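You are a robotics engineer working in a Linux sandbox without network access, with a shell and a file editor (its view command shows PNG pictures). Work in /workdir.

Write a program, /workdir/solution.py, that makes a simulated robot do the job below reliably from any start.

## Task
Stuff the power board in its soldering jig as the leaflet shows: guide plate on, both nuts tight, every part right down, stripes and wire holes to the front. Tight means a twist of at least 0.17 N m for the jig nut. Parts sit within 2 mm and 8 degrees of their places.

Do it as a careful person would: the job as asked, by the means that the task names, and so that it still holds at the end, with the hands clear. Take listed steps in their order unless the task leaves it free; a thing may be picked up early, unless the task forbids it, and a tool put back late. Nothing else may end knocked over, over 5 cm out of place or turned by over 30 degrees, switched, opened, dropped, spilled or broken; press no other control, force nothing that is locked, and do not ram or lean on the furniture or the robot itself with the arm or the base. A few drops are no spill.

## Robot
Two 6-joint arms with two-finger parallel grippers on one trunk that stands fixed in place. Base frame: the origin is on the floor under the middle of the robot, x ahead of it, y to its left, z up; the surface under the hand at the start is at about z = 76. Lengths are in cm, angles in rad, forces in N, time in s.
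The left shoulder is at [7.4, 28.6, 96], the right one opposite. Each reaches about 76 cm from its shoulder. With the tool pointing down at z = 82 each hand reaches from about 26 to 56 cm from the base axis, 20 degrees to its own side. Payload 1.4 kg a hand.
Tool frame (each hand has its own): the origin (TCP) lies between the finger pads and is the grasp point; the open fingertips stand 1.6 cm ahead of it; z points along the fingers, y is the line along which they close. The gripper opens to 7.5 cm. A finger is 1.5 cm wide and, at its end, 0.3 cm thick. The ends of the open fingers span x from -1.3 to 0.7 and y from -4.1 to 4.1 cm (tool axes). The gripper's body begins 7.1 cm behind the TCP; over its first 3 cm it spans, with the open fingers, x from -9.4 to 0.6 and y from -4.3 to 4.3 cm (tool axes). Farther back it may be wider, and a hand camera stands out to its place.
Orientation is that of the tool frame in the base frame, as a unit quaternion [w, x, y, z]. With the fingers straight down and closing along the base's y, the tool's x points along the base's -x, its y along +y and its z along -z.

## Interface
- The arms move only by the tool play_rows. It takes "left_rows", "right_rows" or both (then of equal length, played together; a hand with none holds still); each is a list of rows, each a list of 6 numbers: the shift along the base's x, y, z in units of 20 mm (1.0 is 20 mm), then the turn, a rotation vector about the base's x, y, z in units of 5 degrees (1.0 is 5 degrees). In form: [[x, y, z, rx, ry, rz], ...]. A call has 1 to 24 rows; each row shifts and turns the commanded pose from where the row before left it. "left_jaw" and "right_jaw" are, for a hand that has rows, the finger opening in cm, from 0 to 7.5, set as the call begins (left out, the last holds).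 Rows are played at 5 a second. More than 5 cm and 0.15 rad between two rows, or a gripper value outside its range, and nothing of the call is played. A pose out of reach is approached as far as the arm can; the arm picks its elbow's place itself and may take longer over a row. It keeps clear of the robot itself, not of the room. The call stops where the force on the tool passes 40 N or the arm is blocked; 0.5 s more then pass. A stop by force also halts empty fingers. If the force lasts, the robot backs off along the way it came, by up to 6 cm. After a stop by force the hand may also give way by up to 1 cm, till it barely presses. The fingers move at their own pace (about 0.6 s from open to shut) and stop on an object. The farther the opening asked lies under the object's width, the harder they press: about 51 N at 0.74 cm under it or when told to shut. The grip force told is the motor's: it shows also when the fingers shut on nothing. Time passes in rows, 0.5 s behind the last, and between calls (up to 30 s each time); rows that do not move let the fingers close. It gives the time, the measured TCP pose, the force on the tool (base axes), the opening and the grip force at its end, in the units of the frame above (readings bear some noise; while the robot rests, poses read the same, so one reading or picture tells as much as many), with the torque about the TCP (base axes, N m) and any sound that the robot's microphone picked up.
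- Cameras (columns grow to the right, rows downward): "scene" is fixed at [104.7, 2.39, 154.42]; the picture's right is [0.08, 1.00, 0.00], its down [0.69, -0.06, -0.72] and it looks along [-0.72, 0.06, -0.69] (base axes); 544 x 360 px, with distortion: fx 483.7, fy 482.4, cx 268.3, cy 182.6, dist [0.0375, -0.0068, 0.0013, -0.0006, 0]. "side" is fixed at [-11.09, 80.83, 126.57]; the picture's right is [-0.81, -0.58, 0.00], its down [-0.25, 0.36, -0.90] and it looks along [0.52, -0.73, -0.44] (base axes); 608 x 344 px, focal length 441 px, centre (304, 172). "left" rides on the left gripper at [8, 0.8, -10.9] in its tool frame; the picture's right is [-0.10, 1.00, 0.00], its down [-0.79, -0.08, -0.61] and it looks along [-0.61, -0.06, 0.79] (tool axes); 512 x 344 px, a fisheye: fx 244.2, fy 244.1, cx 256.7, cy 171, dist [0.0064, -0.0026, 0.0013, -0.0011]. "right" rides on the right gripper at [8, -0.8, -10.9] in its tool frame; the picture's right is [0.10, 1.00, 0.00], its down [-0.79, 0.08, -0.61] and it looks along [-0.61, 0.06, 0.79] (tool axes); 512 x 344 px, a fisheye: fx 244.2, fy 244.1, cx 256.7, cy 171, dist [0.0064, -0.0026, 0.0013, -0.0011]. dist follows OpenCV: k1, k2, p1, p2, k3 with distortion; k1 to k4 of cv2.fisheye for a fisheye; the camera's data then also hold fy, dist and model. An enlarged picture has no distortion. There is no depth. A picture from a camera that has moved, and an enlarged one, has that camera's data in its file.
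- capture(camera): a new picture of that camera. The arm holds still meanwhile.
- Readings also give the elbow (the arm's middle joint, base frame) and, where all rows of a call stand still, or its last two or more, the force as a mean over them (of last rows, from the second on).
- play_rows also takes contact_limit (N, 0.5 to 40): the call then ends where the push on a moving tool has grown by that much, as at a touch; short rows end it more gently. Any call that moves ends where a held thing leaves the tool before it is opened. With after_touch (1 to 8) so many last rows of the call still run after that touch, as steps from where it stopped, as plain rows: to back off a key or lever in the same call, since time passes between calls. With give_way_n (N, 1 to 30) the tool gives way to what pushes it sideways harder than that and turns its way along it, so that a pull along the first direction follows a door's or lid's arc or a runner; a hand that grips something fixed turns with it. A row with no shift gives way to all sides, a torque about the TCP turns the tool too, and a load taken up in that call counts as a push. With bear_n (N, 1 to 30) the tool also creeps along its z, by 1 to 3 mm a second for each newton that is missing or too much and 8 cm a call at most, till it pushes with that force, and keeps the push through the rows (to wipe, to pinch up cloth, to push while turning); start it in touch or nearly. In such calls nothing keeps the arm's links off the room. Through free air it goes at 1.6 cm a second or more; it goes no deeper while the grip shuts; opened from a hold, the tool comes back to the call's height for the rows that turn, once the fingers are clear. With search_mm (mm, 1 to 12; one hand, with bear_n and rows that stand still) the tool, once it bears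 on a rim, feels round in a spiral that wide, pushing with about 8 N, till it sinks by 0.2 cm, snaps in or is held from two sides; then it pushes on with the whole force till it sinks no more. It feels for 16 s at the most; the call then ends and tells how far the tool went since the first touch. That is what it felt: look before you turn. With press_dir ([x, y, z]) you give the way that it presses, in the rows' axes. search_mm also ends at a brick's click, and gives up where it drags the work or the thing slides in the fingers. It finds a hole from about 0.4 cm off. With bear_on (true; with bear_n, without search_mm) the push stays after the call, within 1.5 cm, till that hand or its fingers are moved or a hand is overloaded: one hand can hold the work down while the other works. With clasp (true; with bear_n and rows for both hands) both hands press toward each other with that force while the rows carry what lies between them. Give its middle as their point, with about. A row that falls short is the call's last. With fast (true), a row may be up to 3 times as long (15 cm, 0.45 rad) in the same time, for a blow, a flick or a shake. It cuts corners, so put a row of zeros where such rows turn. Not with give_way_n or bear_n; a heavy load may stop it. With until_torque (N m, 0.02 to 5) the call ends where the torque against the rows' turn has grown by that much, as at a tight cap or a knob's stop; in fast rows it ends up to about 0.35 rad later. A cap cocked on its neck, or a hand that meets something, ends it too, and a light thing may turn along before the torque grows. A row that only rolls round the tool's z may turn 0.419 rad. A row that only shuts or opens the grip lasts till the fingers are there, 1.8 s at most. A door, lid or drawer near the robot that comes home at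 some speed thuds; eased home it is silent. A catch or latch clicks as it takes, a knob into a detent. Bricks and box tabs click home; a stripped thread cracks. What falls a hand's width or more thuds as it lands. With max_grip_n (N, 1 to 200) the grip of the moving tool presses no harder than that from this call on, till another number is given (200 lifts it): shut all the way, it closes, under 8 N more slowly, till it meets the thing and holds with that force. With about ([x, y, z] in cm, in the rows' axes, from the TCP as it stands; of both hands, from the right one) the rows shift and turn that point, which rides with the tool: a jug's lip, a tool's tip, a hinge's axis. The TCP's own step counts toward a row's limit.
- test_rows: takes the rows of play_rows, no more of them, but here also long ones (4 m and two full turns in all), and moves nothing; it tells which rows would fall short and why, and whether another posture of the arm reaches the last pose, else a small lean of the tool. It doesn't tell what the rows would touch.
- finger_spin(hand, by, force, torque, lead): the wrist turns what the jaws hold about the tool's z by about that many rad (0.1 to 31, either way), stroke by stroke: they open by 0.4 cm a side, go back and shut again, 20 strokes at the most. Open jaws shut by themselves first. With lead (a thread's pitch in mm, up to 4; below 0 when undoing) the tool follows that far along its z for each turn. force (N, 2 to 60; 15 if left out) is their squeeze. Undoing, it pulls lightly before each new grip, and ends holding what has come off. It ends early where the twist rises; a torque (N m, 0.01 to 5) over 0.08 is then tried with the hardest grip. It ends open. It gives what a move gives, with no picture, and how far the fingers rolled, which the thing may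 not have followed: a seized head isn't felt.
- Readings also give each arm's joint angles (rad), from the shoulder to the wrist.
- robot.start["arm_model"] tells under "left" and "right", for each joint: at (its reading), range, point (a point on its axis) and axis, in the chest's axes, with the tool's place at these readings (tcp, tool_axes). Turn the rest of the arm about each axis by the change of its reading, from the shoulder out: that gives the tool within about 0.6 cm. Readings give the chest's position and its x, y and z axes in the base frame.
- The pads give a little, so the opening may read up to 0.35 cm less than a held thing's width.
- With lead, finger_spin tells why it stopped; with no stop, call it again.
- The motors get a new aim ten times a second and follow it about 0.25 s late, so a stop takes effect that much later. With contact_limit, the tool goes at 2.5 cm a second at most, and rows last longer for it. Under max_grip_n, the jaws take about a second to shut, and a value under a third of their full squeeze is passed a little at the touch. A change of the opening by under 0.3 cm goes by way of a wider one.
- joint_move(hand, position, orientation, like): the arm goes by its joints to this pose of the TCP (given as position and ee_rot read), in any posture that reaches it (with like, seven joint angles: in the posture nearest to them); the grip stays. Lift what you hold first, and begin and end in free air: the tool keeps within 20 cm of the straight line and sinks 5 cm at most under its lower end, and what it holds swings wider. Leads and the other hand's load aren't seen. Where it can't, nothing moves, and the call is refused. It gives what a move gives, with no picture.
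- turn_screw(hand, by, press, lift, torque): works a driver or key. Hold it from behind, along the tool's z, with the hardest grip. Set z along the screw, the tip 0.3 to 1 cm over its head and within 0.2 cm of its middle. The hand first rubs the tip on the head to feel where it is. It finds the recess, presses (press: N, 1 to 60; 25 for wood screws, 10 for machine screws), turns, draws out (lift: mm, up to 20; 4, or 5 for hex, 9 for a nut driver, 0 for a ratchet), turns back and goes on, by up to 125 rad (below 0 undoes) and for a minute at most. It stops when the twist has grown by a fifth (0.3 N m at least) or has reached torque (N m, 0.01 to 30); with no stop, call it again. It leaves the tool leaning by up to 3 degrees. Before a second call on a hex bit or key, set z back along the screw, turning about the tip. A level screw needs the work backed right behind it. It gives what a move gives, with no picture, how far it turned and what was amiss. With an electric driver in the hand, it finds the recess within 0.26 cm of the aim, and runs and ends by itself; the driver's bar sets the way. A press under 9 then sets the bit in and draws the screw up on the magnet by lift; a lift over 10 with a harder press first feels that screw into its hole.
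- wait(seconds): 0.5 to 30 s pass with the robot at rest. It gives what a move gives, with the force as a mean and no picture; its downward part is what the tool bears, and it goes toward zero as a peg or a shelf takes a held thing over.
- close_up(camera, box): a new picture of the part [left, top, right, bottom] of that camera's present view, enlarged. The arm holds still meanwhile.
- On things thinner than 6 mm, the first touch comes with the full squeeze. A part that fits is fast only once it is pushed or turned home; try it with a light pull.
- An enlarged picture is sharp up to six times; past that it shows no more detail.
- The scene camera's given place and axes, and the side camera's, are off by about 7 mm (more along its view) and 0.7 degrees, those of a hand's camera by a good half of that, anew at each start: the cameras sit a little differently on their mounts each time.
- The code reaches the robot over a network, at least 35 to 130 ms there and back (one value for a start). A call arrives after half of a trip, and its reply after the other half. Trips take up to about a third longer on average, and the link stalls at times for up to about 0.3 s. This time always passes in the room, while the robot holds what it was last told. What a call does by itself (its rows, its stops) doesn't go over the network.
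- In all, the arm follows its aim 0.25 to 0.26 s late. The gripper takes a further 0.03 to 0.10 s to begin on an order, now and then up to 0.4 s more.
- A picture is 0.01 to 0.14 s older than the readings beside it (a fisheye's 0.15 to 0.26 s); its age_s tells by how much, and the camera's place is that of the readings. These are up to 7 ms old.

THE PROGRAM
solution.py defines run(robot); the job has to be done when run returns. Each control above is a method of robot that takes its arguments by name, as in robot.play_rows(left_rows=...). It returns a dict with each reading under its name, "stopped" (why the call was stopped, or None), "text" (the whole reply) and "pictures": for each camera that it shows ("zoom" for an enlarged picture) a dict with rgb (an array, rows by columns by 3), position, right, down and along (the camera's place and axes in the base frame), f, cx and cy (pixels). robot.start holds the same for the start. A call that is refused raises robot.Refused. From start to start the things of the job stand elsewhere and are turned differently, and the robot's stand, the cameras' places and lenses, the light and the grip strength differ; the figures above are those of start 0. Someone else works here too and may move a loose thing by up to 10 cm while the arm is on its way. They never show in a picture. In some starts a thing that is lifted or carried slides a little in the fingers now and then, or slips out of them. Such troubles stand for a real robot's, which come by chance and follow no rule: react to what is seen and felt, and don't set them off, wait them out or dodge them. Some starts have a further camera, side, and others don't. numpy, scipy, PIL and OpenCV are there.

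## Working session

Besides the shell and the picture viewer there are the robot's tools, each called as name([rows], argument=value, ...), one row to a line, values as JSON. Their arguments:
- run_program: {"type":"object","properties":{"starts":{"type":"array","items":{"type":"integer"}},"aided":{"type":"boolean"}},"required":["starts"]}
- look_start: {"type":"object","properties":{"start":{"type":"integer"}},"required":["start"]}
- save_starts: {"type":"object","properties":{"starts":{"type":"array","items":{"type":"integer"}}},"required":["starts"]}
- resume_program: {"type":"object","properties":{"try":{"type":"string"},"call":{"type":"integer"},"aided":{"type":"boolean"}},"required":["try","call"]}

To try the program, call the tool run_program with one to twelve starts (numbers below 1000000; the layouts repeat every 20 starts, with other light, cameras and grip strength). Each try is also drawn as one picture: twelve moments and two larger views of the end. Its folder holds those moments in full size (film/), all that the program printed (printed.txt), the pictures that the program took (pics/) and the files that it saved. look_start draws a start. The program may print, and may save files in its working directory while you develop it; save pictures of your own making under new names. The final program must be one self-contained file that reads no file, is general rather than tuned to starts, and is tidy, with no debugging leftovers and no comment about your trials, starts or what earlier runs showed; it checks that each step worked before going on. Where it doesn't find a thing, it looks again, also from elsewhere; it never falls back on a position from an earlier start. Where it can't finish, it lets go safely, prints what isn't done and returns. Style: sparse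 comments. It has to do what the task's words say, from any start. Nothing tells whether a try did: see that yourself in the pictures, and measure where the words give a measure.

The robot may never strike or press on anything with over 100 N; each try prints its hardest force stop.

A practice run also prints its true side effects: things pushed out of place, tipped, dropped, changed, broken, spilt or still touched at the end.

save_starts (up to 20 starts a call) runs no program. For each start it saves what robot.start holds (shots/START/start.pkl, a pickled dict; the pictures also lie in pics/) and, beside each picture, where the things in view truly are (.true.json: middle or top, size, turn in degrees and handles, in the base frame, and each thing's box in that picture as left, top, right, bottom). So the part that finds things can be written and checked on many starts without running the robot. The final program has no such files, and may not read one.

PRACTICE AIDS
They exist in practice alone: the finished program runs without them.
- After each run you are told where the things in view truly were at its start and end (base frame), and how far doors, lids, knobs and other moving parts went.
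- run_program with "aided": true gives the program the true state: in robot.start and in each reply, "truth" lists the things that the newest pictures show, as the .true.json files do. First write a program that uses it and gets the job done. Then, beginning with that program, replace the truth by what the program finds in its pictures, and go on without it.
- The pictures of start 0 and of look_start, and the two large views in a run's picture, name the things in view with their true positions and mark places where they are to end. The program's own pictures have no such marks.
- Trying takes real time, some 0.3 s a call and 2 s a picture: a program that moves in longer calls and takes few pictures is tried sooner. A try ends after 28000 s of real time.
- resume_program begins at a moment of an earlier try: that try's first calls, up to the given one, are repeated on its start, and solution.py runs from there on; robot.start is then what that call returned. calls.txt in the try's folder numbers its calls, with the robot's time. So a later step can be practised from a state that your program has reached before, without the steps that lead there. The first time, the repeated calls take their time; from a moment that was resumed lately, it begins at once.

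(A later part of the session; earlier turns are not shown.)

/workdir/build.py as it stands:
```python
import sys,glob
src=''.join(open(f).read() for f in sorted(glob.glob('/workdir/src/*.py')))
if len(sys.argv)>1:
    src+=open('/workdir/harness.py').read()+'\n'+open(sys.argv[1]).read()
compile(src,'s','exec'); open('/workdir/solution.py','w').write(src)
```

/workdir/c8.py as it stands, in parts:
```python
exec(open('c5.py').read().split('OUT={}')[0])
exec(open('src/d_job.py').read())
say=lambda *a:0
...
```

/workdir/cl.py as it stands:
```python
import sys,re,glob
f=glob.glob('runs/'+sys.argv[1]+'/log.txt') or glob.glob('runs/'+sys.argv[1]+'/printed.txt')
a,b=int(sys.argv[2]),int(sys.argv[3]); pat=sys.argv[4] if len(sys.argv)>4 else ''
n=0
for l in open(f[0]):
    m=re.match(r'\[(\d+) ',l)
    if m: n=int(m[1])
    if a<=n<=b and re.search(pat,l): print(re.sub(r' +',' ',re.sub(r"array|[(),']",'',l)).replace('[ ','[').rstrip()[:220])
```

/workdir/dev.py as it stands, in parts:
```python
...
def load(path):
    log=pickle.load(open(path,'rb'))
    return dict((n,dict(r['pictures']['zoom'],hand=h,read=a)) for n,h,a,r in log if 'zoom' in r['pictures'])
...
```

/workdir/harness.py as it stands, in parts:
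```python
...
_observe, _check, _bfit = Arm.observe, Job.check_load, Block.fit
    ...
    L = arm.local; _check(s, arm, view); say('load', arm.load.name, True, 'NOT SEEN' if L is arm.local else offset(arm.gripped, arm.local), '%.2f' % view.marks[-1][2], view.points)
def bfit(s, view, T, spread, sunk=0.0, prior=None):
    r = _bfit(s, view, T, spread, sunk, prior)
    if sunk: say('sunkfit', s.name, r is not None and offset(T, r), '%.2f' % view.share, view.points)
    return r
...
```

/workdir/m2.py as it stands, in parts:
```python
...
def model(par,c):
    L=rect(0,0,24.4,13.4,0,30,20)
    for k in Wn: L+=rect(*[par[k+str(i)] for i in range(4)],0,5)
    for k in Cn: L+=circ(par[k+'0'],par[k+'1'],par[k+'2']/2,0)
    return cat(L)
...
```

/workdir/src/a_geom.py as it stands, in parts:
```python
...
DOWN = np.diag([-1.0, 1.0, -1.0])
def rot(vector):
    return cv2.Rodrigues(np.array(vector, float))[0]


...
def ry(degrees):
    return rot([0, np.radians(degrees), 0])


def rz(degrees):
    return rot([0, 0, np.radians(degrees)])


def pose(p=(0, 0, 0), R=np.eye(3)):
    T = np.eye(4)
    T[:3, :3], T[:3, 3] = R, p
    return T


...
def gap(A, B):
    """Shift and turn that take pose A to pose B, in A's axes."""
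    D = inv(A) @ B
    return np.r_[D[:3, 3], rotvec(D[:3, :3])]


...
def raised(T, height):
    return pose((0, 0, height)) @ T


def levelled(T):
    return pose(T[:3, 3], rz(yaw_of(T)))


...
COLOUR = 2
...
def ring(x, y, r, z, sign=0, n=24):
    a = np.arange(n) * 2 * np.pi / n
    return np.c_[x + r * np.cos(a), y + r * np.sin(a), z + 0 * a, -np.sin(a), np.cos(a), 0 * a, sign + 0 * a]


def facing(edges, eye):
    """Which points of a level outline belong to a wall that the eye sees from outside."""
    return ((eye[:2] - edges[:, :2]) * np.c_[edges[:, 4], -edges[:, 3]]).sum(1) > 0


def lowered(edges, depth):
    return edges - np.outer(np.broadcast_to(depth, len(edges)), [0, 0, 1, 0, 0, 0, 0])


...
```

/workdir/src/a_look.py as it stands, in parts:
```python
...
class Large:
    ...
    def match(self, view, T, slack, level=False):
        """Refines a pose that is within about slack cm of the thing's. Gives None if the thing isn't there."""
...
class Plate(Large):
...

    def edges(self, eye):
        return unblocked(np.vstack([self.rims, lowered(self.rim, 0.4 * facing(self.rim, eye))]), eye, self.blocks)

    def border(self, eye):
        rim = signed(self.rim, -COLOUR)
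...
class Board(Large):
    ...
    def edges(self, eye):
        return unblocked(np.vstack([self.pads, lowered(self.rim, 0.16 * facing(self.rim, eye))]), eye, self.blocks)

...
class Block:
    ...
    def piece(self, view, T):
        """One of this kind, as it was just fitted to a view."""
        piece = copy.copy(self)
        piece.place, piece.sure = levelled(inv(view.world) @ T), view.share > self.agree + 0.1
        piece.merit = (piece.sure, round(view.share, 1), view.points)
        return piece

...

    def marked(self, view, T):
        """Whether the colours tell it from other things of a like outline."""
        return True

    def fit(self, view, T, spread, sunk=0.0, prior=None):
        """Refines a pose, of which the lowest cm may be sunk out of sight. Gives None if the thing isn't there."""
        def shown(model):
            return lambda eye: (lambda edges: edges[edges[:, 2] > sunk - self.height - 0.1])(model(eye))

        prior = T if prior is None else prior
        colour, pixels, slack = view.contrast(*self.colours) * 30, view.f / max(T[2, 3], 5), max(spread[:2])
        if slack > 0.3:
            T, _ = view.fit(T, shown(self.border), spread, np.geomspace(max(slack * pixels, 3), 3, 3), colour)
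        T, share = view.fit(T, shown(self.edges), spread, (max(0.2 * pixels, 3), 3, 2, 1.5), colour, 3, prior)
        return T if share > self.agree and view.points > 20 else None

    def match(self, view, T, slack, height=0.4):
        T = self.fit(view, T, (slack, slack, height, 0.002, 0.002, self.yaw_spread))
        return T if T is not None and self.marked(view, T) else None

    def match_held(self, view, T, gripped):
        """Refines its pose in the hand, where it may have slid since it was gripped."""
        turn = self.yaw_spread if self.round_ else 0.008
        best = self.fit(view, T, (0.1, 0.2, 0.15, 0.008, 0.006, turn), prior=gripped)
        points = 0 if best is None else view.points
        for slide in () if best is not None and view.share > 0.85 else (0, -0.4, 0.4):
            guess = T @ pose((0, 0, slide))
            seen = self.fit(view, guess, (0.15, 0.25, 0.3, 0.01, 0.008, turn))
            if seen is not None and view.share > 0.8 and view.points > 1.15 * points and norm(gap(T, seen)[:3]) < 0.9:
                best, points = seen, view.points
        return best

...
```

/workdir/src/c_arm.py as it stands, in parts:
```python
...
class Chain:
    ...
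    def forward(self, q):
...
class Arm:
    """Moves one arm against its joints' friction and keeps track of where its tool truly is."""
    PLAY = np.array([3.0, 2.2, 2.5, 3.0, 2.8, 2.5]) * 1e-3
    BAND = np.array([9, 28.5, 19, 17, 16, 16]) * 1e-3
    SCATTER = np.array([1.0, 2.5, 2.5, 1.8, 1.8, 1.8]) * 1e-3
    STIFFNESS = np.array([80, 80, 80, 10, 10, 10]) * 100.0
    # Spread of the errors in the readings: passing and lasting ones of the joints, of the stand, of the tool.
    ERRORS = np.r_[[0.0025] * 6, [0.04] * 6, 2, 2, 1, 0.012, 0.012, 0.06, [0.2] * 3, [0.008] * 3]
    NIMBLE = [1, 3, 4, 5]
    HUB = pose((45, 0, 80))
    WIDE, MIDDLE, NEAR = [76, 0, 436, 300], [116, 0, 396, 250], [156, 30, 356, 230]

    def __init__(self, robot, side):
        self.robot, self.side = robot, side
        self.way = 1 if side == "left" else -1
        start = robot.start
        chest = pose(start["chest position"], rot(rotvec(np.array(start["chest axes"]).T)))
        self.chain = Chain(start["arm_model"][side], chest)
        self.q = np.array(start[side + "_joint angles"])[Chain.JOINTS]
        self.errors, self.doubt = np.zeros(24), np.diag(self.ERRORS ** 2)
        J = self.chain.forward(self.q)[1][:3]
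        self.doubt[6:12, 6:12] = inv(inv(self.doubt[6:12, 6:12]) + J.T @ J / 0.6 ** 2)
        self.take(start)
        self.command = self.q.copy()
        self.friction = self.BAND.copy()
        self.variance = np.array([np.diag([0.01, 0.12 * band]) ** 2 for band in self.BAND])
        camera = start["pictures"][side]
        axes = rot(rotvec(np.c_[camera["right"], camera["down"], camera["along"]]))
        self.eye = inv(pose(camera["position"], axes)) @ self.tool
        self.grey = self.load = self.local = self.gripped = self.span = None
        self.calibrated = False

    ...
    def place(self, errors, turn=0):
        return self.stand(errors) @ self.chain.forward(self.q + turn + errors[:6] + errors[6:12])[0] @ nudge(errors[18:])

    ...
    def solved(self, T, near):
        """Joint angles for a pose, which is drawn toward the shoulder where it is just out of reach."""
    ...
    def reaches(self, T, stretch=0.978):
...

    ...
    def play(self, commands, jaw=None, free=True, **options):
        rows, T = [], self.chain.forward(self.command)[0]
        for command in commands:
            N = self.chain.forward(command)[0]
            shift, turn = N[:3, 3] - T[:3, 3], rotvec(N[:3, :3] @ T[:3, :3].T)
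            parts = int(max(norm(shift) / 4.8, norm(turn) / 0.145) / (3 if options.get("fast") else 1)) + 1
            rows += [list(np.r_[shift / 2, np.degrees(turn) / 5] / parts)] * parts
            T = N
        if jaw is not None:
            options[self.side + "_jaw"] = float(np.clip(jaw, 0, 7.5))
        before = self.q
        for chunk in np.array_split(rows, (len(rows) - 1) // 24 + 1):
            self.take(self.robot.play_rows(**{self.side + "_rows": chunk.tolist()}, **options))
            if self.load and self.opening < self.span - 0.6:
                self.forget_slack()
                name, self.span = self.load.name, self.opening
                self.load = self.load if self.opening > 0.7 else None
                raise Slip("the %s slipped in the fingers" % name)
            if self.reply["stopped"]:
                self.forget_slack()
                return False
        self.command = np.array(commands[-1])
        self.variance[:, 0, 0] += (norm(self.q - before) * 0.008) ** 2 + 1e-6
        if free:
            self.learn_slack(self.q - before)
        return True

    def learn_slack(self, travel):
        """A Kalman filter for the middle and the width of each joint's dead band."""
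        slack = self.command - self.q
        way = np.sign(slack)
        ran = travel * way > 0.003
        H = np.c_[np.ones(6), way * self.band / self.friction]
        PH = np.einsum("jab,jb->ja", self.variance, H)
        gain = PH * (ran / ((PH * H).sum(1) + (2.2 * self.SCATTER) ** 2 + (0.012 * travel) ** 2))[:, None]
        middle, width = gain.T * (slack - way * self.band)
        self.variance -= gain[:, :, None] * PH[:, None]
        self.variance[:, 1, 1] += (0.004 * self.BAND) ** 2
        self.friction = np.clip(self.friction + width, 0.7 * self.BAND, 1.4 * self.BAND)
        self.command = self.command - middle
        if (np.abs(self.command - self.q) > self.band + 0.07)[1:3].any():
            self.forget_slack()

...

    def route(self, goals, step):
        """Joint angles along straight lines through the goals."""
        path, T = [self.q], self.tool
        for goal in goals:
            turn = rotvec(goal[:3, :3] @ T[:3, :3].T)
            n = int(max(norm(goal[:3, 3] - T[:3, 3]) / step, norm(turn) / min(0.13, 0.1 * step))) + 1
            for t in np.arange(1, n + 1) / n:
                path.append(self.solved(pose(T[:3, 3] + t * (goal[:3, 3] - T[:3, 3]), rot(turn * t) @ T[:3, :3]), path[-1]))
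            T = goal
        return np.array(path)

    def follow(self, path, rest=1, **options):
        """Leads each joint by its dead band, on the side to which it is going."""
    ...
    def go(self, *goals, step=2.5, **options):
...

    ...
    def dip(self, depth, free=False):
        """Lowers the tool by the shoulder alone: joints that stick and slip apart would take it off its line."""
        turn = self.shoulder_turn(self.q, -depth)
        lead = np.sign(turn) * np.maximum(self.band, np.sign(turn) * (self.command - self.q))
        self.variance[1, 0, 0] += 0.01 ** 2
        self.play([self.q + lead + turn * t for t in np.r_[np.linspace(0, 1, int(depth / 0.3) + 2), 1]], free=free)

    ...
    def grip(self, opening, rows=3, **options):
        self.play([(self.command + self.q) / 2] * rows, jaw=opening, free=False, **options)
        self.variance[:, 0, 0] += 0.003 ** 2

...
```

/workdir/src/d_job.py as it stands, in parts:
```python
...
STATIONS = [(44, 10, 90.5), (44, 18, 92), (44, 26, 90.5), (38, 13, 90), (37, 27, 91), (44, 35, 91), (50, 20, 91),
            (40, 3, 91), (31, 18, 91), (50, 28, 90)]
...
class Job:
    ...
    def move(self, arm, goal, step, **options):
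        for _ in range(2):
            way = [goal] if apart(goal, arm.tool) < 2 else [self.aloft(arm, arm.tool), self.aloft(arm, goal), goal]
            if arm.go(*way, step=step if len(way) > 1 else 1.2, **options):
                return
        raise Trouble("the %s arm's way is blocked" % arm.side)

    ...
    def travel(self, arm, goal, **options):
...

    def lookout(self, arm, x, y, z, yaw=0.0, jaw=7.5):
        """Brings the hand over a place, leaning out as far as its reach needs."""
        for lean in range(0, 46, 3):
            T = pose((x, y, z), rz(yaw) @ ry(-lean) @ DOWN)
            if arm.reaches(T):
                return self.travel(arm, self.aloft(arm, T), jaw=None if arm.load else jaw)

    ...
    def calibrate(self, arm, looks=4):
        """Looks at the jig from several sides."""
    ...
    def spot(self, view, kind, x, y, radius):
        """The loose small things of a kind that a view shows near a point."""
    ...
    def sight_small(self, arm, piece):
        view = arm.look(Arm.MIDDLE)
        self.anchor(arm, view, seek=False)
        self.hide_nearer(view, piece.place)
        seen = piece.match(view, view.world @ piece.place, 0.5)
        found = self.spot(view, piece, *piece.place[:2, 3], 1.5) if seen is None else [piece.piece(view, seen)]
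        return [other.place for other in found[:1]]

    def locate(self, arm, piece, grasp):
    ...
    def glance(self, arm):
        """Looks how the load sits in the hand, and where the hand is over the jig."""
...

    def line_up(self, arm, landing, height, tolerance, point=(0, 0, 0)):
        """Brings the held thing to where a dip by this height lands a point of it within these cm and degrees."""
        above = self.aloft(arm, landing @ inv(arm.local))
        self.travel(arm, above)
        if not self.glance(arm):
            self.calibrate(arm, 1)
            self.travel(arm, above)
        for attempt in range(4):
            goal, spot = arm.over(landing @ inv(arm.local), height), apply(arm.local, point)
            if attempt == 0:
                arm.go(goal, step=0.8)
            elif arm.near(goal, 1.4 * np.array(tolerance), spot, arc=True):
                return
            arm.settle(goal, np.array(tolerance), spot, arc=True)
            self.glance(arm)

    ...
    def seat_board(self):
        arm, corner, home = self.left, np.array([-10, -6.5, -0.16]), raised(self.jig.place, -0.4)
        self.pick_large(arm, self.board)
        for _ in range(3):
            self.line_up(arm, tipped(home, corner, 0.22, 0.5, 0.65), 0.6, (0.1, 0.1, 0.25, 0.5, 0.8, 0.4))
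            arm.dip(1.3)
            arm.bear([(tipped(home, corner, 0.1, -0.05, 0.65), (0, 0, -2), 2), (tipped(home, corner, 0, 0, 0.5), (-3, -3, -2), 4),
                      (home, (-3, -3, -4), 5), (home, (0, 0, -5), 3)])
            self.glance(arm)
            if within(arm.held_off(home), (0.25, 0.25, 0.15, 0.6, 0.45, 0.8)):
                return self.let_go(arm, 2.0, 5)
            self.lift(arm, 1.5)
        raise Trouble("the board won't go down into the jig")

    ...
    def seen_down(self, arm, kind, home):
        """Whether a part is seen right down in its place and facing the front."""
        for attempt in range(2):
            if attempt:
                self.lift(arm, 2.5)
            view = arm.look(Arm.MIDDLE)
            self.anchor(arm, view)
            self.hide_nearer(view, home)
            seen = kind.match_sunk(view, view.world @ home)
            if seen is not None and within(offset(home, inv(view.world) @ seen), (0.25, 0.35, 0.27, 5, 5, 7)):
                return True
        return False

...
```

```bash
cd /workdir; for d in runs/028* runs/030*; do grep -A1 "anchor False" $d/log.txt | grep -B1 -E "go \('(left|right)', array\(\[ ?3[89]\.[0-9 ]*, +(4|3|15|16)\.[0-9 ]*, 9[01]" | grep go | cut -d']' -f1 | tr '\n' ' ' | sed "s|^|$d |"; echo; done | grep .; cat > p12.py <<'E'
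import re,glob,collections
S=collections.defaultdict(list)
for run in sorted(glob.glob('runs/03*')):
    L=open(run+'/log.txt').readlines(); k=None
    for i,l in enumerate(L):
        m=re.match(r'\[(\d+) \d+s\] STEP (.*)',l)
        if m: name=m[2]; k=0; S[name].append([])
        if '] load ' in l:
            k+=1
            if k>1 and len(S[name][-1])<3: S[name][-1].append(L[i+1].split()[-1] if 'observe' in L[i+1] else '-')
for k,v in S.items(): print(k[:34].ljust(34),'  '.join('/'.join(x) for x in v))
E
python p12.py | tail -16
```

```text
runs/028_start25 [684 1114s 
runs/028_start30 [655 1027s 
runs/028_start32 [686 1092s [726 1150s [741 1175s 
runs/028_start33 [731 1197s 
runs/030_start37 [758 1121s 
runs/030_start38 [807 1278s 
runs/030_start39 [750 1143s [800 1214s [847 1282s [862 1306s [896 1354s 
two-way terminal ((-7.2, -5.1),)   376/303  382/286  364/271  380/282  383/290  383/292  388/293  379/290/286  420/299  401/299  382/291  397/287
three-way terminal ((-2.4, -5.1),) 376/309  410/330/404  400/343  412/344  417/341  390/-  415/348  358/310  414/353/341  396/348  411/342  373/323
three-way terminal ((2.4, -5.1),)  367/282  381/314  374/311  372/299  367/298  375/295/303  363/287  368/297  369/324  359/314/312  369/310  377/322
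three-way terminal ((7.2, -5.1),)  281/228  283/227  279/231  270/219  273/232  277/234  270/219  265/229  275/229  291/239  277/220/224  288/240
relay ((-8.0, -2.2),)              313/198/214  313/201/206  295/191  335/202  299/196  288/189  318/202  317/190  329/203  333/199  307/194/193  321/211/211
relay ((-4.4, -2.2),)              267/137/139  251/114  272/131/117  256/94  263/113  263/115  254/107  249/80/102  274/139  250/102/115  272/76/103  255/99
relay ((4.4, -2.2),)               277/194/209  268/185/190  285/202/290  262/185/196  261/189/186  274/193/191  271/207/200  270/195/198  265/193/189  287/196  264/182/177  283/215
relay ((8.0, -2.2),)               226/170/172  228/180/183  226/179/182  249/144/149  241/182  224/180/181  233/161/164  226/157  231/160/165  244/175/177  226/170/177  229/173/175
small capacitor ((4.4, 1.0),)      259/179/172  258/158/153  262/163  240/123/119  253/141/143  256/139/127  253/166/173  255/133/132  249/146/149  266/186/183  236/126/137  257/160/154
small capacitor ((7.8, 1.0),)      229/121/134  237/113/110  233/115/128  204/66/71  227/86/95  218/101  232/117/119  236/113/101  206/96/97  248/160/153  227/106  246/122/123
film capacitor ((-8.0, 0.6),)      180/94/90  194/85/94  180/94/88  164/94/85  183/92/87  185/81  187/92/81  173/86  168/90  156/79  181/97/90  182/-
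film capacitor ((-4.2, 0.6),)      80/-/-  79/-  62/-  76/-/-  54/-/-  75/-  77/-/-  84/-/-  181/50/73  75/-/-  155/60  183/74
ring choke ((-2.0, 4.8),)          64/-  50/-  75/-  -/-  -/-  -/-/43  76/-  53/-  43/-  57/-/-  45/-  65/-
transformer ((-7.2, 4.0),)         86/-  74/-/-  85/-  75/-  94/-  70/-  90/-  83/-  70/-  72/-  86/-
large capacitor ((3.0, 4.5),)      62/-/-  61/-/-  64/-  52/-  61/-  68/-  62/-  56/-/-  66/-/-  60/-/-  61/-
large capacitor ((7.4, 4.5),)      54/-  53/-/-  53/-  52/-  51/-  54/-  53/-  50/-/-  55/-  52/-  53/-
```

```bash
cd /workdir; cp -r src src_v9; python - <<'E'
import re
def sub(f,a,b,n=1):
    s=open(f).read(); assert s.count(a)>=1,(f,a); assert n!=1 or s.count(a)==1,(f,a); open(f,'w').write(s.replace(a,b))
A='src/c_arm.py'
sub(A,'''    SCATTER = np.array([1.0, 2.5, 2.5, 1.8, 1.8, 1.8]) * 1e-3
''','''    SCATTER = np.array([1.0, 2.5, 2.5, 1.8, 1.8, 1.8]) * 1e-3
    SAG = np.array([4, 7, 11, 8, 7, 7]) * 1e-3
''')
sub(A,'''        self.command = self.q.copy()
        self.friction = self.BAND.copy()
        self.variance = np.array([np.diag([0.01, 0.12 * band]) ** 2 for band in self.BAND])
''','''        self.command, self.friction, self.sag = self.q.copy(), self.BAND.copy(), np.zeros(6)
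        self.variance = np.array([np.diag([0.005, 0.12 * band, sag]) ** 2 for band, sag in zip(self.BAND, self.SAG)])
''')
sub(A,'''        rows, T = [], self.chain.forward(self.command)[0]
        for command in commands:
            N = self.chain.forward(command)[0]
''','''        rows, T = [], self.chain.forward(self.command - self.sag)[0]
        self.fade_sag(norm(np.maximum(np.abs(commands[-1] - self.q) - self.band, 0)))
        for command in commands:
            N = self.chain.forward(command - self.sag)[0]
''')
sub(A,'''        self.variance[:, 0, 0] += (norm(self.q - before) * 0.008) ** 2 + 1e-6
''','')
s=open(A).read()
i,j=s.index('    def learn_slack'),s.index('    def route')
s=s[:i]+'''    def fade_sag(self, travel):
        """What is known of the joints' sag holds only near the posture in which it was learnt."""
        kept = np.array([1, 1, np.exp(-travel / 1.5)])
        self.sag = self.sag * kept[2]
        self.variance *= np.outer(kept, kept)
        self.variance[:, 0, 0] += (0.0007 * travel) ** 2
        self.variance[:, 2, 2] += (1 - kept[2] ** 2) * self.SAG ** 2 + 1e-6

    def learn_slack(self, travel):
        """A Kalman filter for each joint's command, the width of its dead band and its sag."""
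        slack = self.command - self.q
        way = np.sign(slack)
        ran = travel * way > 0.003
        H = np.c_[np.ones(6), way * self.band / self.friction, np.ones(6)]
        PH = np.einsum("jab,jb->ja", self.variance, H)
        gain = PH * (ran / ((PH * H).sum(1) + (2.2 * self.SCATTER) ** 2 + (0.012 * travel) ** 2))[:, None]
        middle, width, sag = gain.T * np.clip(slack - way * self.band, -0.07, 0.07)
        self.variance -= gain[:, :, None] * PH[:, None]
        self.variance[:, 1, 1] += (0.004 * self.BAND) ** 2
        self.friction = np.clip(self.friction + width, 0.7 * self.BAND, 1.4 * self.BAND)
        self.command, self.sag = self.command - middle - sag, self.sag - sag

    def forget_slack(self):
        self.command = self.q + self.sag
        self.variance[:, 0, 0] += self.band ** 2

'''+s[j:]
open(A,'w').write(s)
sub(A,'self.variance[1, 0, 0] += 0.01 ** 2','self.variance[1, 2, 2] += 0.01 ** 2')
sub(A,'self.variance[:, 0, 0] += 0.003 ** 2','self.variance[:, 2, 2] += 0.003 ** 2')
sub(A,'''        """Joint angles along straight lines through the goals."""''','''        """Joint angles along straight lines through the goals, at a pace that the soft wrist can follow."""''')
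sub(A,'''                path.append(self.solved(pose(T[:3, 3] + t * (goal[:3, 3] - T[:3, 3]), rot(turn * t) @ T[:3, :3]), path[-1]))
''','''                q = self.solved(pose(T[:3, 3] + t * (goal[:3, 3] - T[:3, 3]), rot(turn * t) @ T[:3, :3]), path[-1])
                path += list(np.linspace(path[-1], q, int(np.abs(q - path[-1])[3:5].max() / 0.12) + 2)[1:])
''')
J='src/d_job.py'
sub(J,'''            if arm.go(*way, step=step if len(way) > 1 else 1.2, **options):
''','''            if arm.go(*way, step=step if len(way) > 1 else 1.2, **options) and norm(gap(goal, arm.tool)[:3]) < 4:
''') if False else None
sub(J,'''        if not self.glance(arm):
            self.calibrate(arm, 1)
            self.travel(arm, above)
''','''        if not self.glance(arm):
            self.travel(arm, pose(-5 * levelled(landing)[:3, 1]) @ above)
            if not self.glance(arm):
                self.calibrate(arm, 1)
            self.travel(arm, above)
''')
sub(J,'''        seen = piece.match(view, view.world @ piece.place, 0.5)
        found = self.spot(view, piece, *piece.place[:2, 3], 1.5) if seen is None else [piece.piece(view, seen)]
        return [other.place for other in found[:1]]
''','''        for height in (0, 0.6, -0.6):
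            seen = piece.match(view, view.world @ raised(piece.place, height), 0.5)
            if seen is not None:
                return [piece.piece(view, seen).place]
        return [other.place for other in self.spot(view, piece, *piece.place[:2, 3], 1.5)[:1]]
''')
sub(J,'(0.25, 0.35, 0.27, 5, 5, 7)','(0.25, 0.35, 0.27, 5, 5, 5)')
L='src/a_look.py'
sub(L,'''    def marked(self, view, T):
        """Whether the colours''','''    def loose_edges(self, eye):
        return self.edges(eye)

    def marked(self, view, T):
        """Whether the colours''')
sub(L,'def fit(self, view, T, spread, sunk=0.0, prior=None):','def fit(self, view, T, spread, sunk=0.0, prior=None, edges=None):')
sub(L,'''        def shown(model):
            return lambda eye: (lambda edges: edges[edges[:, 2] > sunk - self.height - 0.1])(model(eye))
''','''        def shown(model):
            return lambda eye: above(model(eye), sunk - self.height - 0.1)
''')
sub('src/a_geom.py','''def lowered(edges, depth):''','''def above(edges, level):
    return edges[edges[:, 2] > level]


def lowered(edges, depth):''')
sub(L,'T, share = view.fit(T, shown(self.edges), spread,','T, share = view.fit(T, shown(edges or self.edges), spread,')
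sub(L,'''    def match(self, view, T, slack, height=0.4):
        T = self.fit(view, T, (slack, slack, height, 0.002, 0.002, self.yaw_spread))
''','''    def match(self, view, T, slack):
        T = self.fit(view, T, (slack, slack, 0.4, 0.002, 0.002, self.yaw_spread), edges=self.loose_edges)
''')
sub(L,'''        points = 0 if best is None else view.points
''','''        points, agree = (0, 0.8) if best is None else (view.points, 0.85)
''')
sub(L,'view.share > 0.8 and view.points > 1.15','view.share > agree and view.points > 1.15')
sub(L,'''    def edges(self, eye):
        top, foot = ring(0, 0, 1.228, -0.05, n=48), ring(0, 0, 1.246, -0.86, n=48)
        return np.vstack([top[~facing(top, eye)], foot[facing(foot, eye)], ring(0, 0, 0.316, 0, 1, 12)])
''','''    def edges(self, eye, sign=0):
        top, foot = ring(0, 0, 1.228, -0.05, n=48), ring(0, 0, 1.246, -0.86, sign, 48)
        return np.vstack([top[~facing(top, eye)], foot[facing(foot, eye)], ring(0, 0, 0.316, 0, 1, 12)])

    def loose_edges(self, eye):
        """On the mat, only colour tells its foot from its shadow."""
        return self.edges(eye, -COLOUR)
''')
H='harness.py'
sub(H,'''def bfit(s, view, T, spread, sunk=0.0, prior=None):
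    r = _bfit(s, view, T, spread, sunk, prior)''','''def bfit(s, view, T, spread, sunk=0.0, prior=None, edges=None):
    r = _bfit(s, view, T, spread, sunk, prior, edges)''')
E
grep -n "above" src/*.py
cat > p13.py <<'E'
exec(open('dev.py').read())
class R: start=pickle.load(open('shots/0/start.pkl','rb'))
job=Job(R)
for arm in job.arms:
    print(arm.side)
    for x,y,z,yaw in [(46.4+x,10+arm.way*y,79.8+z,arm.way*yaw) for x,y,z,yaw in ((-7, 6, 11, 0), (-6, -3, 9, 0), (-2, 9, 8, -30), (-9, 1, 8, 20), (-3, 4, 13, 0), (-8, 9, 14, 0))]+[(x,arm.way*y,z,0) for x,y,z in STATIONS]+[(x,arm.way*y,94,0) for x,y in [(38, 18), (38, 36), (38, 2), (30, 26), (30, 8), (42, 48), (44, 26),(40,10),(42,18)]]:
        print((x,y,z,yaw),[next((l for l in range(0,46,3) if arm.reaches(pose((x, y, z), rz(yaw) @ ry(-l) @ DOWN),s)),None) for s in (0.978,0.96,0.945)],end='; ')
    print()
E
python p13.py
```

```text
src/a_geom.py:112:def above(edges, level):
src/a_look.py:59:# Heights above the guide plate's top, once that is on.
src/a_look.py:219:            return lambda eye: above(model(eye), sunk - self.height - 0.1)
src/d_job.py:270:        above = self.aloft(arm, landing @ inv(arm.local))
src/d_job.py:271:        self.travel(arm, above)
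src/d_job.py:273:            self.travel(arm, pose(-5 * levelled(landing)[:3, 1]) @ above)
src/d_job.py:276:            self.travel(arm, above)
left
(39.4, 16, 90.8, 0) [0, 0, 0]; (40.4, 7, 88.8, 0) [0, 0, 0]; (44.4, 19, 87.8, -30) [0, 0, 0]; (37.4, 11, 87.8, 20) [0, 0, 0]; (43.4, 14, 92.8, 0) [0, 0, 0]; (38.4, 19, 93.8, 0) [0, 0, 0]; (44, 10, 90.5, 0) [0, 0, 0]; (44, 18, 92, 0) [0, 0, 0]; (44, 26, 90.5, 0) [0, 0, 0]; (38, 13, 90, 0) [0, 0, 0]; (37, 27, 91, 0) [0, 0, 0]; (44, 35, 91, 0) [0, 0, 0]; (50, 20, 91, 0) [3, 6, 9]; (40, 3, 91, 0) [0, 0, 3]; (31, 18, 91, 0) [0, 0, 0]; (50, 28, 90, 0) [0, 3, 3]; (38, 18, 94, 0) [0, 0, 0]; (38, 36, 94, 0) [0, 0, 0]; (38, 2, 94, 0) [3, 3, 3]; (30, 26, 94, 0) [0, 0, 0]; (30, 8, 94, 0) [0, 0, 0]; (42, 48, 94, 0) [0, 0, 0]; (44, 26, 94, 0) [0, 0, 0]; (40, 10, 94, 0) [0, 0, 0]; (42, 18, 94, 0) [0, 0, 0]; 
right
(39.4, 4, 90.8, 0) [9, 12, 15]; (40.4, 13, 88.8, 0) [33, 36, 39]; (44.4, 1, 87.8, 30) [12, 12, 15]; (37.4, 9, 87.8, -20) [15, 21, 27]; (43.4, 6, 92.8, 0) [24, 27, 30]; (38.4, 1, 93.8, 0) [6, 6, 9]; (44, -10, 90.5, 0) [0, 0, 0]; (44, -18, 92, 0) [0, 0, 0]; (44, -26, 90.5, 0) [0, 0, 0]; (38, -13, 90, 0) [0, 0, 0]; (37, -27, 91, 0) [0, 0, 0]; (44, -35, 91, 0) [0, 0, 0]; (50, -20, 91, 0) [3, 6, 9]; (40, -3, 91, 0) [0, 0, 3]; (31, -18, 91, 0) [0, 0, 0]; (50, -28, 90, 0) [0, 3, 3]; (38, -18, 94, 0) [0, 0, 0]; (38, -36, 94, 0) [0, 0, 0]; (38, -2, 94, 0) [3, 3, 3]; (30, -26, 94, 0) [0, 0, 0]; (30, -8, 94, 0) [0, 0, 0]; (42, -48, 94, 0) [0, 0, 0]; (44, -26, 94, 0) [0, 0, 0]; (40, -10, 94, 0) [0, 0, 0]; (42, -18, 94, 0) [0, 0, 0]; 
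```

```bash
cd /workdir; sed -i 's/^def above(edges, level):/def higher_than(edges, level):/' src/a_geom.py; sed -i 's/return lambda eye: above(model/return lambda eye: higher_than(model/' src/a_look.py; python - <<'E'
s=open('src/d_job.py').read(); a='''            if arm.reaches(T):
                return self.travel(arm, self.aloft'''; assert a in s
open('src/d_job.py','w').write(s.replace(a,a.replace('reaches(T)','reaches(T, 0.96)')))
E
cat mock.py | head -120; python build.py x6.py && time python mock.py 0
```

```text
"""Ideal stand-in for the robot and the vision, to catch errors in the job's logic."""
import sys,os,pickle
os.makedirs('/tmp/mock',exist_ok=True); code=open('/workdir/solution.py').read(); os.chdir('/tmp/mock'); open('log.txt','w')
exec(compile(code,'/workdir/solution.py','exec'))
START=pickle.load(open('/workdir/shots/%s/start.pkl'%sys.argv[1],'rb')); DX=float(sys.argv[2]) if len(sys.argv)>2 else 0
TRUE={'transformer':[(52.4,-8.4)],'ring choke':[(52.4,-15.2)],'large capacitor':[(52.4,-21.6),(52.4,-27.6)],'small capacitor':[(47.2,-21.6),(47.2,-27.6)],
 'film capacitor':[(47,-8.4),(47,-14.8)],'relay':[(42.2,y) for y in (-8.4,-14.8,-21.6,-27.6)],'three-way terminal':[(37.6,y) for y in (-14.8,-21.6,-27.6)],'two-way terminal':[(37.6,-8.4)]}
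W=[[k,pose((x,y,77.5+SIZES[k][2]),rz(-90))] for k in TRUE for x,y in TRUE[k]]+[['nut',pose((35.8,y,78.2),rz(-90))] for y in (6,14)]
W+=[['jig',pose((46.4,10,79.37),rz(-90))],['board',pose((45.2,30.5,77.8))],['guide plate',pose((45.2,45.5,78.2))]]
for w in W: w[1][0,3]+=DX
Arm.BAND=Arm.BAND*1e-3; Arm.PLAY=Arm.PLAY*0; Arm.STIFFNESS=Arm.STIFFNESS*100; Arm.SCATTER=Arm.SCATTER*0.1
class Robot:
    class Refused(Exception): pass
    def __init__(s):
        s.start=START; chest=pose(START["chest position"], rot(rotvec(np.array(START["chest axes"]).T)))
        s.ch={a:Chain(START['arm_model'][a],chest) for a in('left','right')}; s.q={a:np.array(START[a+'_joint angles'])[Chain.JOINTS] for a in s.ch}
        s.w={a:7.5 for a in s.ch}; s.held={}; s.clock=0; s.turn=0
    def T(s,a): return s.ch[a].forward(s.q[a])[0]
    def reply(s):
        r=dict(clock=s.clock,stopped=None,text='')
        for a in s.ch: r.update({a+'_joint angles':list(np.insert(s.q[a],2,0)),a+'_grip_width':s.w[a],a+'_finger_force':30*(a in s.held),a+'_ft_force':[0,0,0],a+'_wrist_torque':[0,0,0.5 if a in s.held and s.held[a][0][0]=='nut' and s.held[a][0][1][2,3]<81.1 else 0.08],a+'_position':list(s.T(a)[:3,3])})
        return r
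    def play_rows(s,**k):
        for a in s.ch:
            if a+'_rows' not in k: continue
            rows=k[a+'_rows']; assert 1<=len(rows)<=24; s.clock+=len(rows)*0.2+0.6
            if a+'_jaw' in k:
                j=k[a+'_jaw']; s.held.pop(a,None); s.w[a]=j
                for w in W:
                    p,L={'board':((0,1.2,1.5),3.4),'guide plate':((0,-2,1.1),3.0),'jig':((0,0,-99),1)}.get(w[0]) or ((0,0,-0.6),SIZES[w[0]][0])
                    if norm(apply(w[1],p)-apply(s.T(a),PAD))<1.2 and j<L: s.held[a]=(w,inv(s.T(a))@w[1]); s.w[a]=L-0.05
            T=s.T(a)
            for r in rows:
                f=3 if k.get('fast') else 1; assert norm(r[:3])*2<=5*f and np.radians(norm(r[3:])*5)<=0.15*f
                T=pose(T[:3,3]+2*np.array(r[:3]),rot(np.radians(5*np.array(r[3:])))@T[:3,:3]); s.q[a]=s.ch[a].solve(T,s.q[a])
            if a in s.held:
                w,l=s.held[a]; w[1]=s.T(a)@l
                if w[0]=='nut' and k.get('until_torque') and w[1][2,3]<81.1: return dict(s.reply(),stopped='torque')
                if w[0]=='nut' and (k.get('fast') or k.get('until_torque')): w[1][2,3]=max(81.05,w[1][2,3]-0.15)
        return s.reply()
    def close_up(s,camera,box):
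        s.clock+=0.2; s.cam=camera
        return dict(pictures=dict(zoom=dict(rgb=np.full((64,64,3),100,np.uint8),f=30,cx=32,cy=32)),stopped=None,text='',clock=s.clock)
R=Robot()
def cam(): return getattr(Dev.job,R.cam).eye@inv(R.T(R.cam))
def nearest(name,view,T,d):
    view.covariance=np.diag([1e-4]*3+[1e-6]*3); view.points=199; view.share=1.0; view.marks.append((T,np.zeros((1,7)),1.0))
    c=[cam()@w[1] for w in W if w[0]==name and norm((cam()@w[1]-T)[:3,3])<d]
    if c and name=='nut': c=[pose(c[0][:3,3],T[:3,:3])]
    return c[0] if c else None
Large.match=lambda s,v,T,slack,level=False: nearest(s.name,v,T,2*slack+0.3)
Large.seek=lambda s,v,c,r,y: nearest(s.name,v,v.world@pose(c),r)
Block.fit=lambda s,v,T,spread,sunk=0,prior=None: nearest(s.name,v,T,1.0)
def height_on(s,v,axis,guess):
    T=nearest(s.name,v,v.world@raised(axis,guess),1.0); return None if T is None else gap(axis,inv(v.world)@T)[2]
Knurled.height_on=height_on
for c in (Block,Terminal,Choke,Can,Knurled): c.marked=lambda *a: True
View.scan=lambda v,k,c,r,y: [w[1] for w in W if w[0]==k.name and norm(w[1][:2,3]-c[:2])<min(r,11)]
View.share_of=lambda *a: 1.0
def learn(s): s.grey=np.ones(3)*50; return True
Arm.learn_camera=learn
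if len(sys.argv)>3: exec(sys.argv[3])
run(R)
Traceback (most recent call last):
  File "/workdir/solution.py", line 1711, in run
    script(job)
    ~~~~~~^^^^^
  File "/workdir/solution.py", line 1724, in script
    job.persist(*step[1:])
    ~~~~~~~~~~~^^^^^^^^^^^
  File "/workdir/solution.py", line 1323, in persist
    return step(*args)
  File "/workdir/solution.py", line 1480, in fit_nut
    self.start_nut(axis, *room)
    ~~~~~~~~~~~~~~^^^^^^^^^^^^^
  File "/workdir/solution.py", line 1400, in start_nut
    self.take_stock(NUT)
    ~~~~~~~~~~~~~~~^^^^^
  File "/workdir/solution.py", line 1673, in g
    n = Dev.calls; r = f(s, *a, **k); say(name, fmt(s, a, k, r, Dev.calls - n)); return r
                       ~^^^^^^^^^^^^
  File "/workdir/solution.py", line 1190, in take_stock
    for piece in self.spot(view, other, *station[:2], 15) if self.wanted[other.name] else ():
                 ~~~~~~~~~^^^^^^^^^^^^^^^^^^^^^^^^^^^^^^^
  File "/workdir/solution.py", line 1161, in spot
    seen = kind.match(view, view.world @ T, 0.4)
  File "/workdir/solution.py", line 374, in match
    T = self.fit(view, T, (slack, slack, 0.4, 0.002, 0.002, self.yaw_spread), edges=self.loose_edges)
TypeError: <lambda>() got an unexpected keyword argument 'edges'
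[71 109s] END wall 1
real	0m1.800s
user	0m1.909s
sys	0m0.071s
```

```bash
cd /workdir; sed -i 's/sunk=0,prior=None: nearest/sunk=0,prior=None,edges=None: nearest/' mock.py; time python mock.py 0
```

```text
findi 16, board 19, guide 24, nut 68, nut 52, two-w 25, three 33, three 22, three 21, relay 22, relay 21, relay 22, relay 21, small 21, small 21, film  22, film  21, ring  22, trans 22, large 22, large 21
[539 812s] END wall 13
real	0m13.339s
user	0m13.262s
sys	0m0.112s
```

```bash
cd /workdir; grep -h "findi" runs/030*/printed.txt | cut -c1-60; python cl.py 030_start39 128 300 'regrip|firm|held_off|TROU|STEP|dip|load' | cut -c1-90 | awk '{printf "%s | ", $0} NR%3==0 {print ""}'; echo; python cl.py 030_start39 18 106 'STEP|dip|held_off' | uniq | cut -c1-80 | awk '{printf "%s | ", $0} NR%3==0 {print ""}'
```

```text
findi 18, board 22, guide 36, nut 185, nut 114, two-w 32, th
findi 20, board 20, guide 36, nut 199, nut 101, two-w 29, th
findi 18, board 22, guide 36, nut 165, nut 91, two-w 27, thr
findi 22, board 33, guide 49, nut 212, nut 105, two-w 28, th
findi 18, board 41, guide 33, nut 179, nut 128, two-w 29, th
findi 18, board 36, guide 52, nut 188, nut 90, two-w 25, thr
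findi 18, board 20, guide 42, nut 157, nut 94, two-w 28, thr
findi 18, board 20, guide 32, nut 192, nut 97, two-w 35, thr
findi 18, board 31, guide 29, nut 183, nut 116, two-w 28, th
findi 20, board 38, guide 29, nut 162, nut 99, two-w 29, thr
findi 18, board 24, guide 30, nut 163, nut 113, two-w 33, th
findi 18, board 19, guide 42, nut 175, nut 87, two-w 30, thr
[131 199s] load nut True [-0. 0.14 0.19 0.53 -0.1 -0. ] 0.75 33 | [133 203s] load nut True [0.01 0.13 0.19 0.24 -0.02 -0. ] 0.33 14 | [139 209s] load nut True [0. 0.18 0.15 0.17 -0.05 -0. ] 0.85 35 | 
[140 211s] dip 1.4 | [143 222s] held_off [0.01 0.02 0.07 -0.24 -0.27 -0.49] | [150 230s] regrip 1.9752668183622006 | 
[158 241s] regrip 1.9478223575629983 | [166 251s] regrip 1.9177315451761245 | [172 260s] regrip 1.8845280978866867 | 
[180 270s] regrip 1.856857267844731 | [188 280s] regrip 1.8292939000837691 | [195 290s] regrip 1.7970906414299606 | 
[200 297s] regrip 1.7699167310500457 | [208 308s] regrip 1.7404139283662516 | [216 318s] regrip 1.7121812929226223 | 
[222 327s] regrip 1.6767269539531213 | [230 338s] regrip 1.6406169623462006 | [237 347s] regrip 1.6232855234307806 | 
[245 357s] regrip 1.5888716924897466 | [253 368s] regrip 1.5650237170863335 | [260 377s] regrip 1.523716756447584 | 
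[266 386s] regrip 1.5041046550254578 | [273 396s] regrip 1.465694093289983 | [278 403s] regrip 1.4337687103037382 | 
[281 414s] firm_stroke False | [287 421s] regrip 1.4065445319298533 | [291 433s] firm_stroke True | 
[294 436s] STEP nut -11.4 0.0 | 
[18 27s] STEP board | [41 57s] dip 1.3 | [43 61s] held_off [0.02 0.03 0.16 -0.47 -0.16 -0.02] | 
[49 68s] dip 1.3 | [51 72s] held_off [0. 0.03 0.14 -0.25 -0.23 0.05] | [54 76s] STEP guide plate | 
[86 122s] dip 1.9 | [86 122s] held_off [0.02 0.13 2.29 0.57 -0.2 0.09] | [87 125s] held_off [0.1 0.18 2.28 0.73 -0.27 0.14] | 
[88 125s] held_off [0.5 0.26 2.42 1.05 -0.64 -0.06] | [98 136s] dip 1.9 | [98 136s] held_off [-0.04 -0.11 1.87 0.04 0.16 -0.04] | 
[99 140s] held_off [-0.07 -0.18 1.29 -0.01 0.18 -0.04] | [100 143s] held_off [-0.06 -0.11 0.39 0.04 0.16 -0.15] | [101 147s] held_off [-0.09 -0.16 0.15 0.04 0.16 -0.15] | 
[102 147s] held_off [0.02 -0.05 0.16 0.21 0.04 -0.18] | [106 152s] STEP nut 11.4 1.8 | 
```

```bash
cd /workdir; for d in runs/028* runs/030*; do awk '/STEP board/{f=1} /STEP guide/{f=0} f&&/held_off/' $d/log.txt | sed 's/.*held_off//; s/  */ /g' | tr '\n' ' ' | sed "s|^|${d: -2} |"; echo; done; for d in runs/028* runs/030*; do awk '/STEP guide/{f=1} /STEP nut/{f=0} f&&/ dip /{n++} f&&/held_off/{l=$0} f&&/sight_large/{s=$0} END{print n, l, s}' $d/log.txt | sed 's/\[[0-9]* [0-9]*s\]//g; s/  */ /g' | sed "s|^|${d: -2} |"; done
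```

```text
22  [-0.01 0.02 0.06 0.11 -0.2 0.21] 
23  [ 0.01 0.02 0.2 -0.75 0.1 0.08]  [ 0. 0.02 0.1 -0.22 -0.15 0.08] 
24  [ 0.01 0.04 0.07 -0.07 -0.14 -0.03] 
25  [ 0.02 0.04 0.07 0.09 -0.19 -0.01] 
26  [-0. 0.05 0.15 -0.55 0.03 0.13]  [ 0.01 0.03 0.08 -0.11 -0.2 0.08] 
27  [-0. 0.01 0.05 0.05 -0.14 0.16] 
28  [-0.01 0.03 0.09 -0.14 -0.22 0.05] 
29  [ 0.03 0.03 0.26 -0.97 0.02 0.03]  [ 0.03 0.03 0.24 -0.57 0.13 0.01]  [ 0.01 0.04 0.11 -0.04 -0.07 -0.01] 
30  [-0.01 0.05 0.09 0. -0.21 0.05] 
31  [ 0. 0.03 0.14 -0.12 -0.36 0.05] 
32  [ 0. 0.03 0.12 -0.14 -0.09 0.12] 
33  [-0.01 0.01 0.1 -0.12 -0.2 0.21] 
34  [ 0. 0.02 0.1 -0.43 -0.19 0.21] 
35  [ 0. 0.04 0.11 -0.04 -0.17 0.06] 
36  [ 0.01 0.03 0.08 0.1 -0.11 -0.04] 
37  [ 0.03 0.03 0.33 -1.17 0.31 0.11]  [ 0. 0.04 0.09 -0. -0.17 -0.01] 
38  [ 0.04 0.04 0.2 -0.08 -0.07 0.02]  [ 0.03 0.04 0.27 -0.84 0.29 0.03]  [ 0.04 0.05 0.08 -0.11 -0.16 -0. ] 
39  [ 0.02 0.03 0.16 -0.47 -0.16 -0.02]  [ 0. 0.03 0.14 -0.25 -0.23 0.05] 
40  [ 0.01 0.04 0.12 0.11 -0.06 -0.02] 
41  [ 0.02 0.04 0.08 -0.09 -0.26 0.01] 
42  [ 0. 0.04 0.21 -0.85 -0. 0.04]  [-0.03 -0.01 0.08 0.13 -0.29 0.08] 
43  [-0.01 0.04 0.21 -0.9 0.02 0.18]  [-0.01 0.04 0.16 -0.7 -0.14 0.14]  [-0.03 0.03 0.05 0.07 -0.23 0.08] 
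44  [ 0.04 0.04 0.15 -0.45 0.03 0.05] 
45  [ 0.01 0.04 0.09 0.12 -0.18 -0.01] 
22 1 held_off [-0.06 0.05 0.09 0.18 -0.14 -0.06] sight_large ('guide plate', array([-0.06, -0. , 0.3 , 0. , 0. , 0.06]))
23 1 held_off [-0.08 -0.02 0.17 0.34 -0.07 0.02] sight_large ('guide plate', array([-0.05, -0.01, 0.32, 0. , 0. , 0.04]))
24 3 held_off [-0.07 -0.02 0.12 0.24 -0.06 0.06] sight_large ('guide plate', array([-0.09, -0.1 , 0.31, 0. , 0. , 0.12]))
25 1 held_off [-0.07 0.03 0.09 0.29 0.03 0.12] sight_large ('guide plate', array([-0.03, -0.07, 0.31, 0. , 0. , 0.06]))
26 1 held_off [-0.04 -0.04 0.08 0.08 -0.05 -0.11] sight_large ('guide plate', array([ 0.02, 0.02, 0.34, 0. , 0. , -0.01]))
27 3 held_off [-0.03 -0.05 0.15 0.1 0. 0.05] sight_large ('guide plate', array([-0.03, -0.03, 0.28, 0. , 0. , 0.09]))
28 1 held_off [-0.07 0.01 0.19 0.21 0.02 0.05] sight_large ('guide plate', array([-0.08, -0.03, 0.3 , 0. , 0. , 0.1 ]))
29 1 held_off [-0.06 -0.01 0.17 0.23 0.2 -0.18] sight_large ('guide plate', array([-0.04, -0.03, 0.29, 0. , 0. , -0.11]))
30 1 held_off [-0.04 -0. 0.16 0.17 -0.02 0. ] sight_large ('guide plate', array([-0.02, -0.03, 0.3 , 0. , 0. , 0.05]))
31 1 held_off [-0.07 -0.03 0.19 0.41 -0.25 -0.07] sight_large ('guide plate', array([-0.11, -0.02, 0.39, 0. , 0. , 0.09]))
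32 1 held_off [-0.1 -0.02 0.22 0.42 -0.42 0.03] sight_large ('guide plate', array([-0.05, -0.09, 0.33, 0. , 0. , -0.09]))
33 1 held_off [-0.04 -0.02 0.14 0.23 -0.12 -0.06] sight_large ('guide plate', array([-0.07, -0.07, 0.25, 0. , 0. , -0.04]))
34 1 held_off [-0.04 -0.05 0.16 0.12 0.09 -0.12] sight_large ('guide plate', array([-0.06, -0.1 , 0.29, 0. , 0. , 0.09]))
35 1 held_off [-0.07 0.01 0.16 0.15 -0.07 -0.15] sight_large ('guide plate', array([-0.03, -0.1 , 0.29, 0. , 0. , -0.16]))
36 1 held_off [-0.02 -0.05 0.19 0.13 0.03 0.04] sight_large ('guide plate', array([-0.05, -0.08, 0.25, 0. , 0. , 0.09]))
37 2 held_off [-0.07 -0.03 0.07 0.08 -0.04 -0.09] sight_large ('guide plate', array([-0.06, -0.1 , 0.35, 0. , 0. , 0.04]))
38 1 held_off [-0.05 -0.05 0.12 0.02 0.18 -0.06] sight_large ('guide plate', array([-0.02, -0.07, 0.29, 0. , 0. , -0.03]))
39 2 held_off [ 0.02 -0.05 0.16 0.21 0.04 -0.18] sight_large ('guide plate', array([ 0.02, -0.08, 0.29, 0. , 0. , -0.13]))
40 2 held_off [-0. 0. 0.15 0.14 -0.04 -0.17] sight_large ('guide plate', array([-0.03, -0.06, 0.26, 0. , 0. , -0.19]))
41 1 held_off [-0.08 -0.01 0.11 0.21 0.08 -0.12] sight_large ('guide plate', array([-0.1 , -0.06, 0.34, 0. , 0. , -0.13]))
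42 1 held_off [-0.04 0. 0.18 0.13 -0.07 -0.01] sight_large ('guide plate', array([-0.02, 0.02, 0.21, 0. , 0. , 0.04]))
43 1 held_off [-0.04 0.01 0.2 0.17 0.2 -0.09] sight_large ('guide plate', array([-0.03, 0.09, 0.32, 0. , 0. , 0.05]))
44 1 held_off [-0. -0. 0.14 0.08 0.07 -0.06] sight_large ('guide plate', array([-0.02, -0.05, 0.29, 0. , 0. , -0.1 ]))
45 2 held_off [-0.03 -0.03 0.2 0.26 -0.06 -0.15] sight_large ('guide plate', array([-0.09, -0.11, 0.22, 0. , 0. , -0.13]))
```

```bash
cd /workdir; sed -i 's/(0.25, 0.25, 0.15, 0.6, 0.45, 0.8)/(0.2, 0.2, 0.25, 1.0, 0.5, 0.8)/' src/d_job.py; python build.py x6.py && python mock.py 0
```

```text
findi 16, board 19, guide 24, nut 68, nut 52, two-w 25, three 33, three 22, three 21, relay 22, relay 21, relay 22, relay 21, small 21, small 21, film  22, film  21, ring  22, trans 22, large 22, large 21
[539 812s] END wall 13
```

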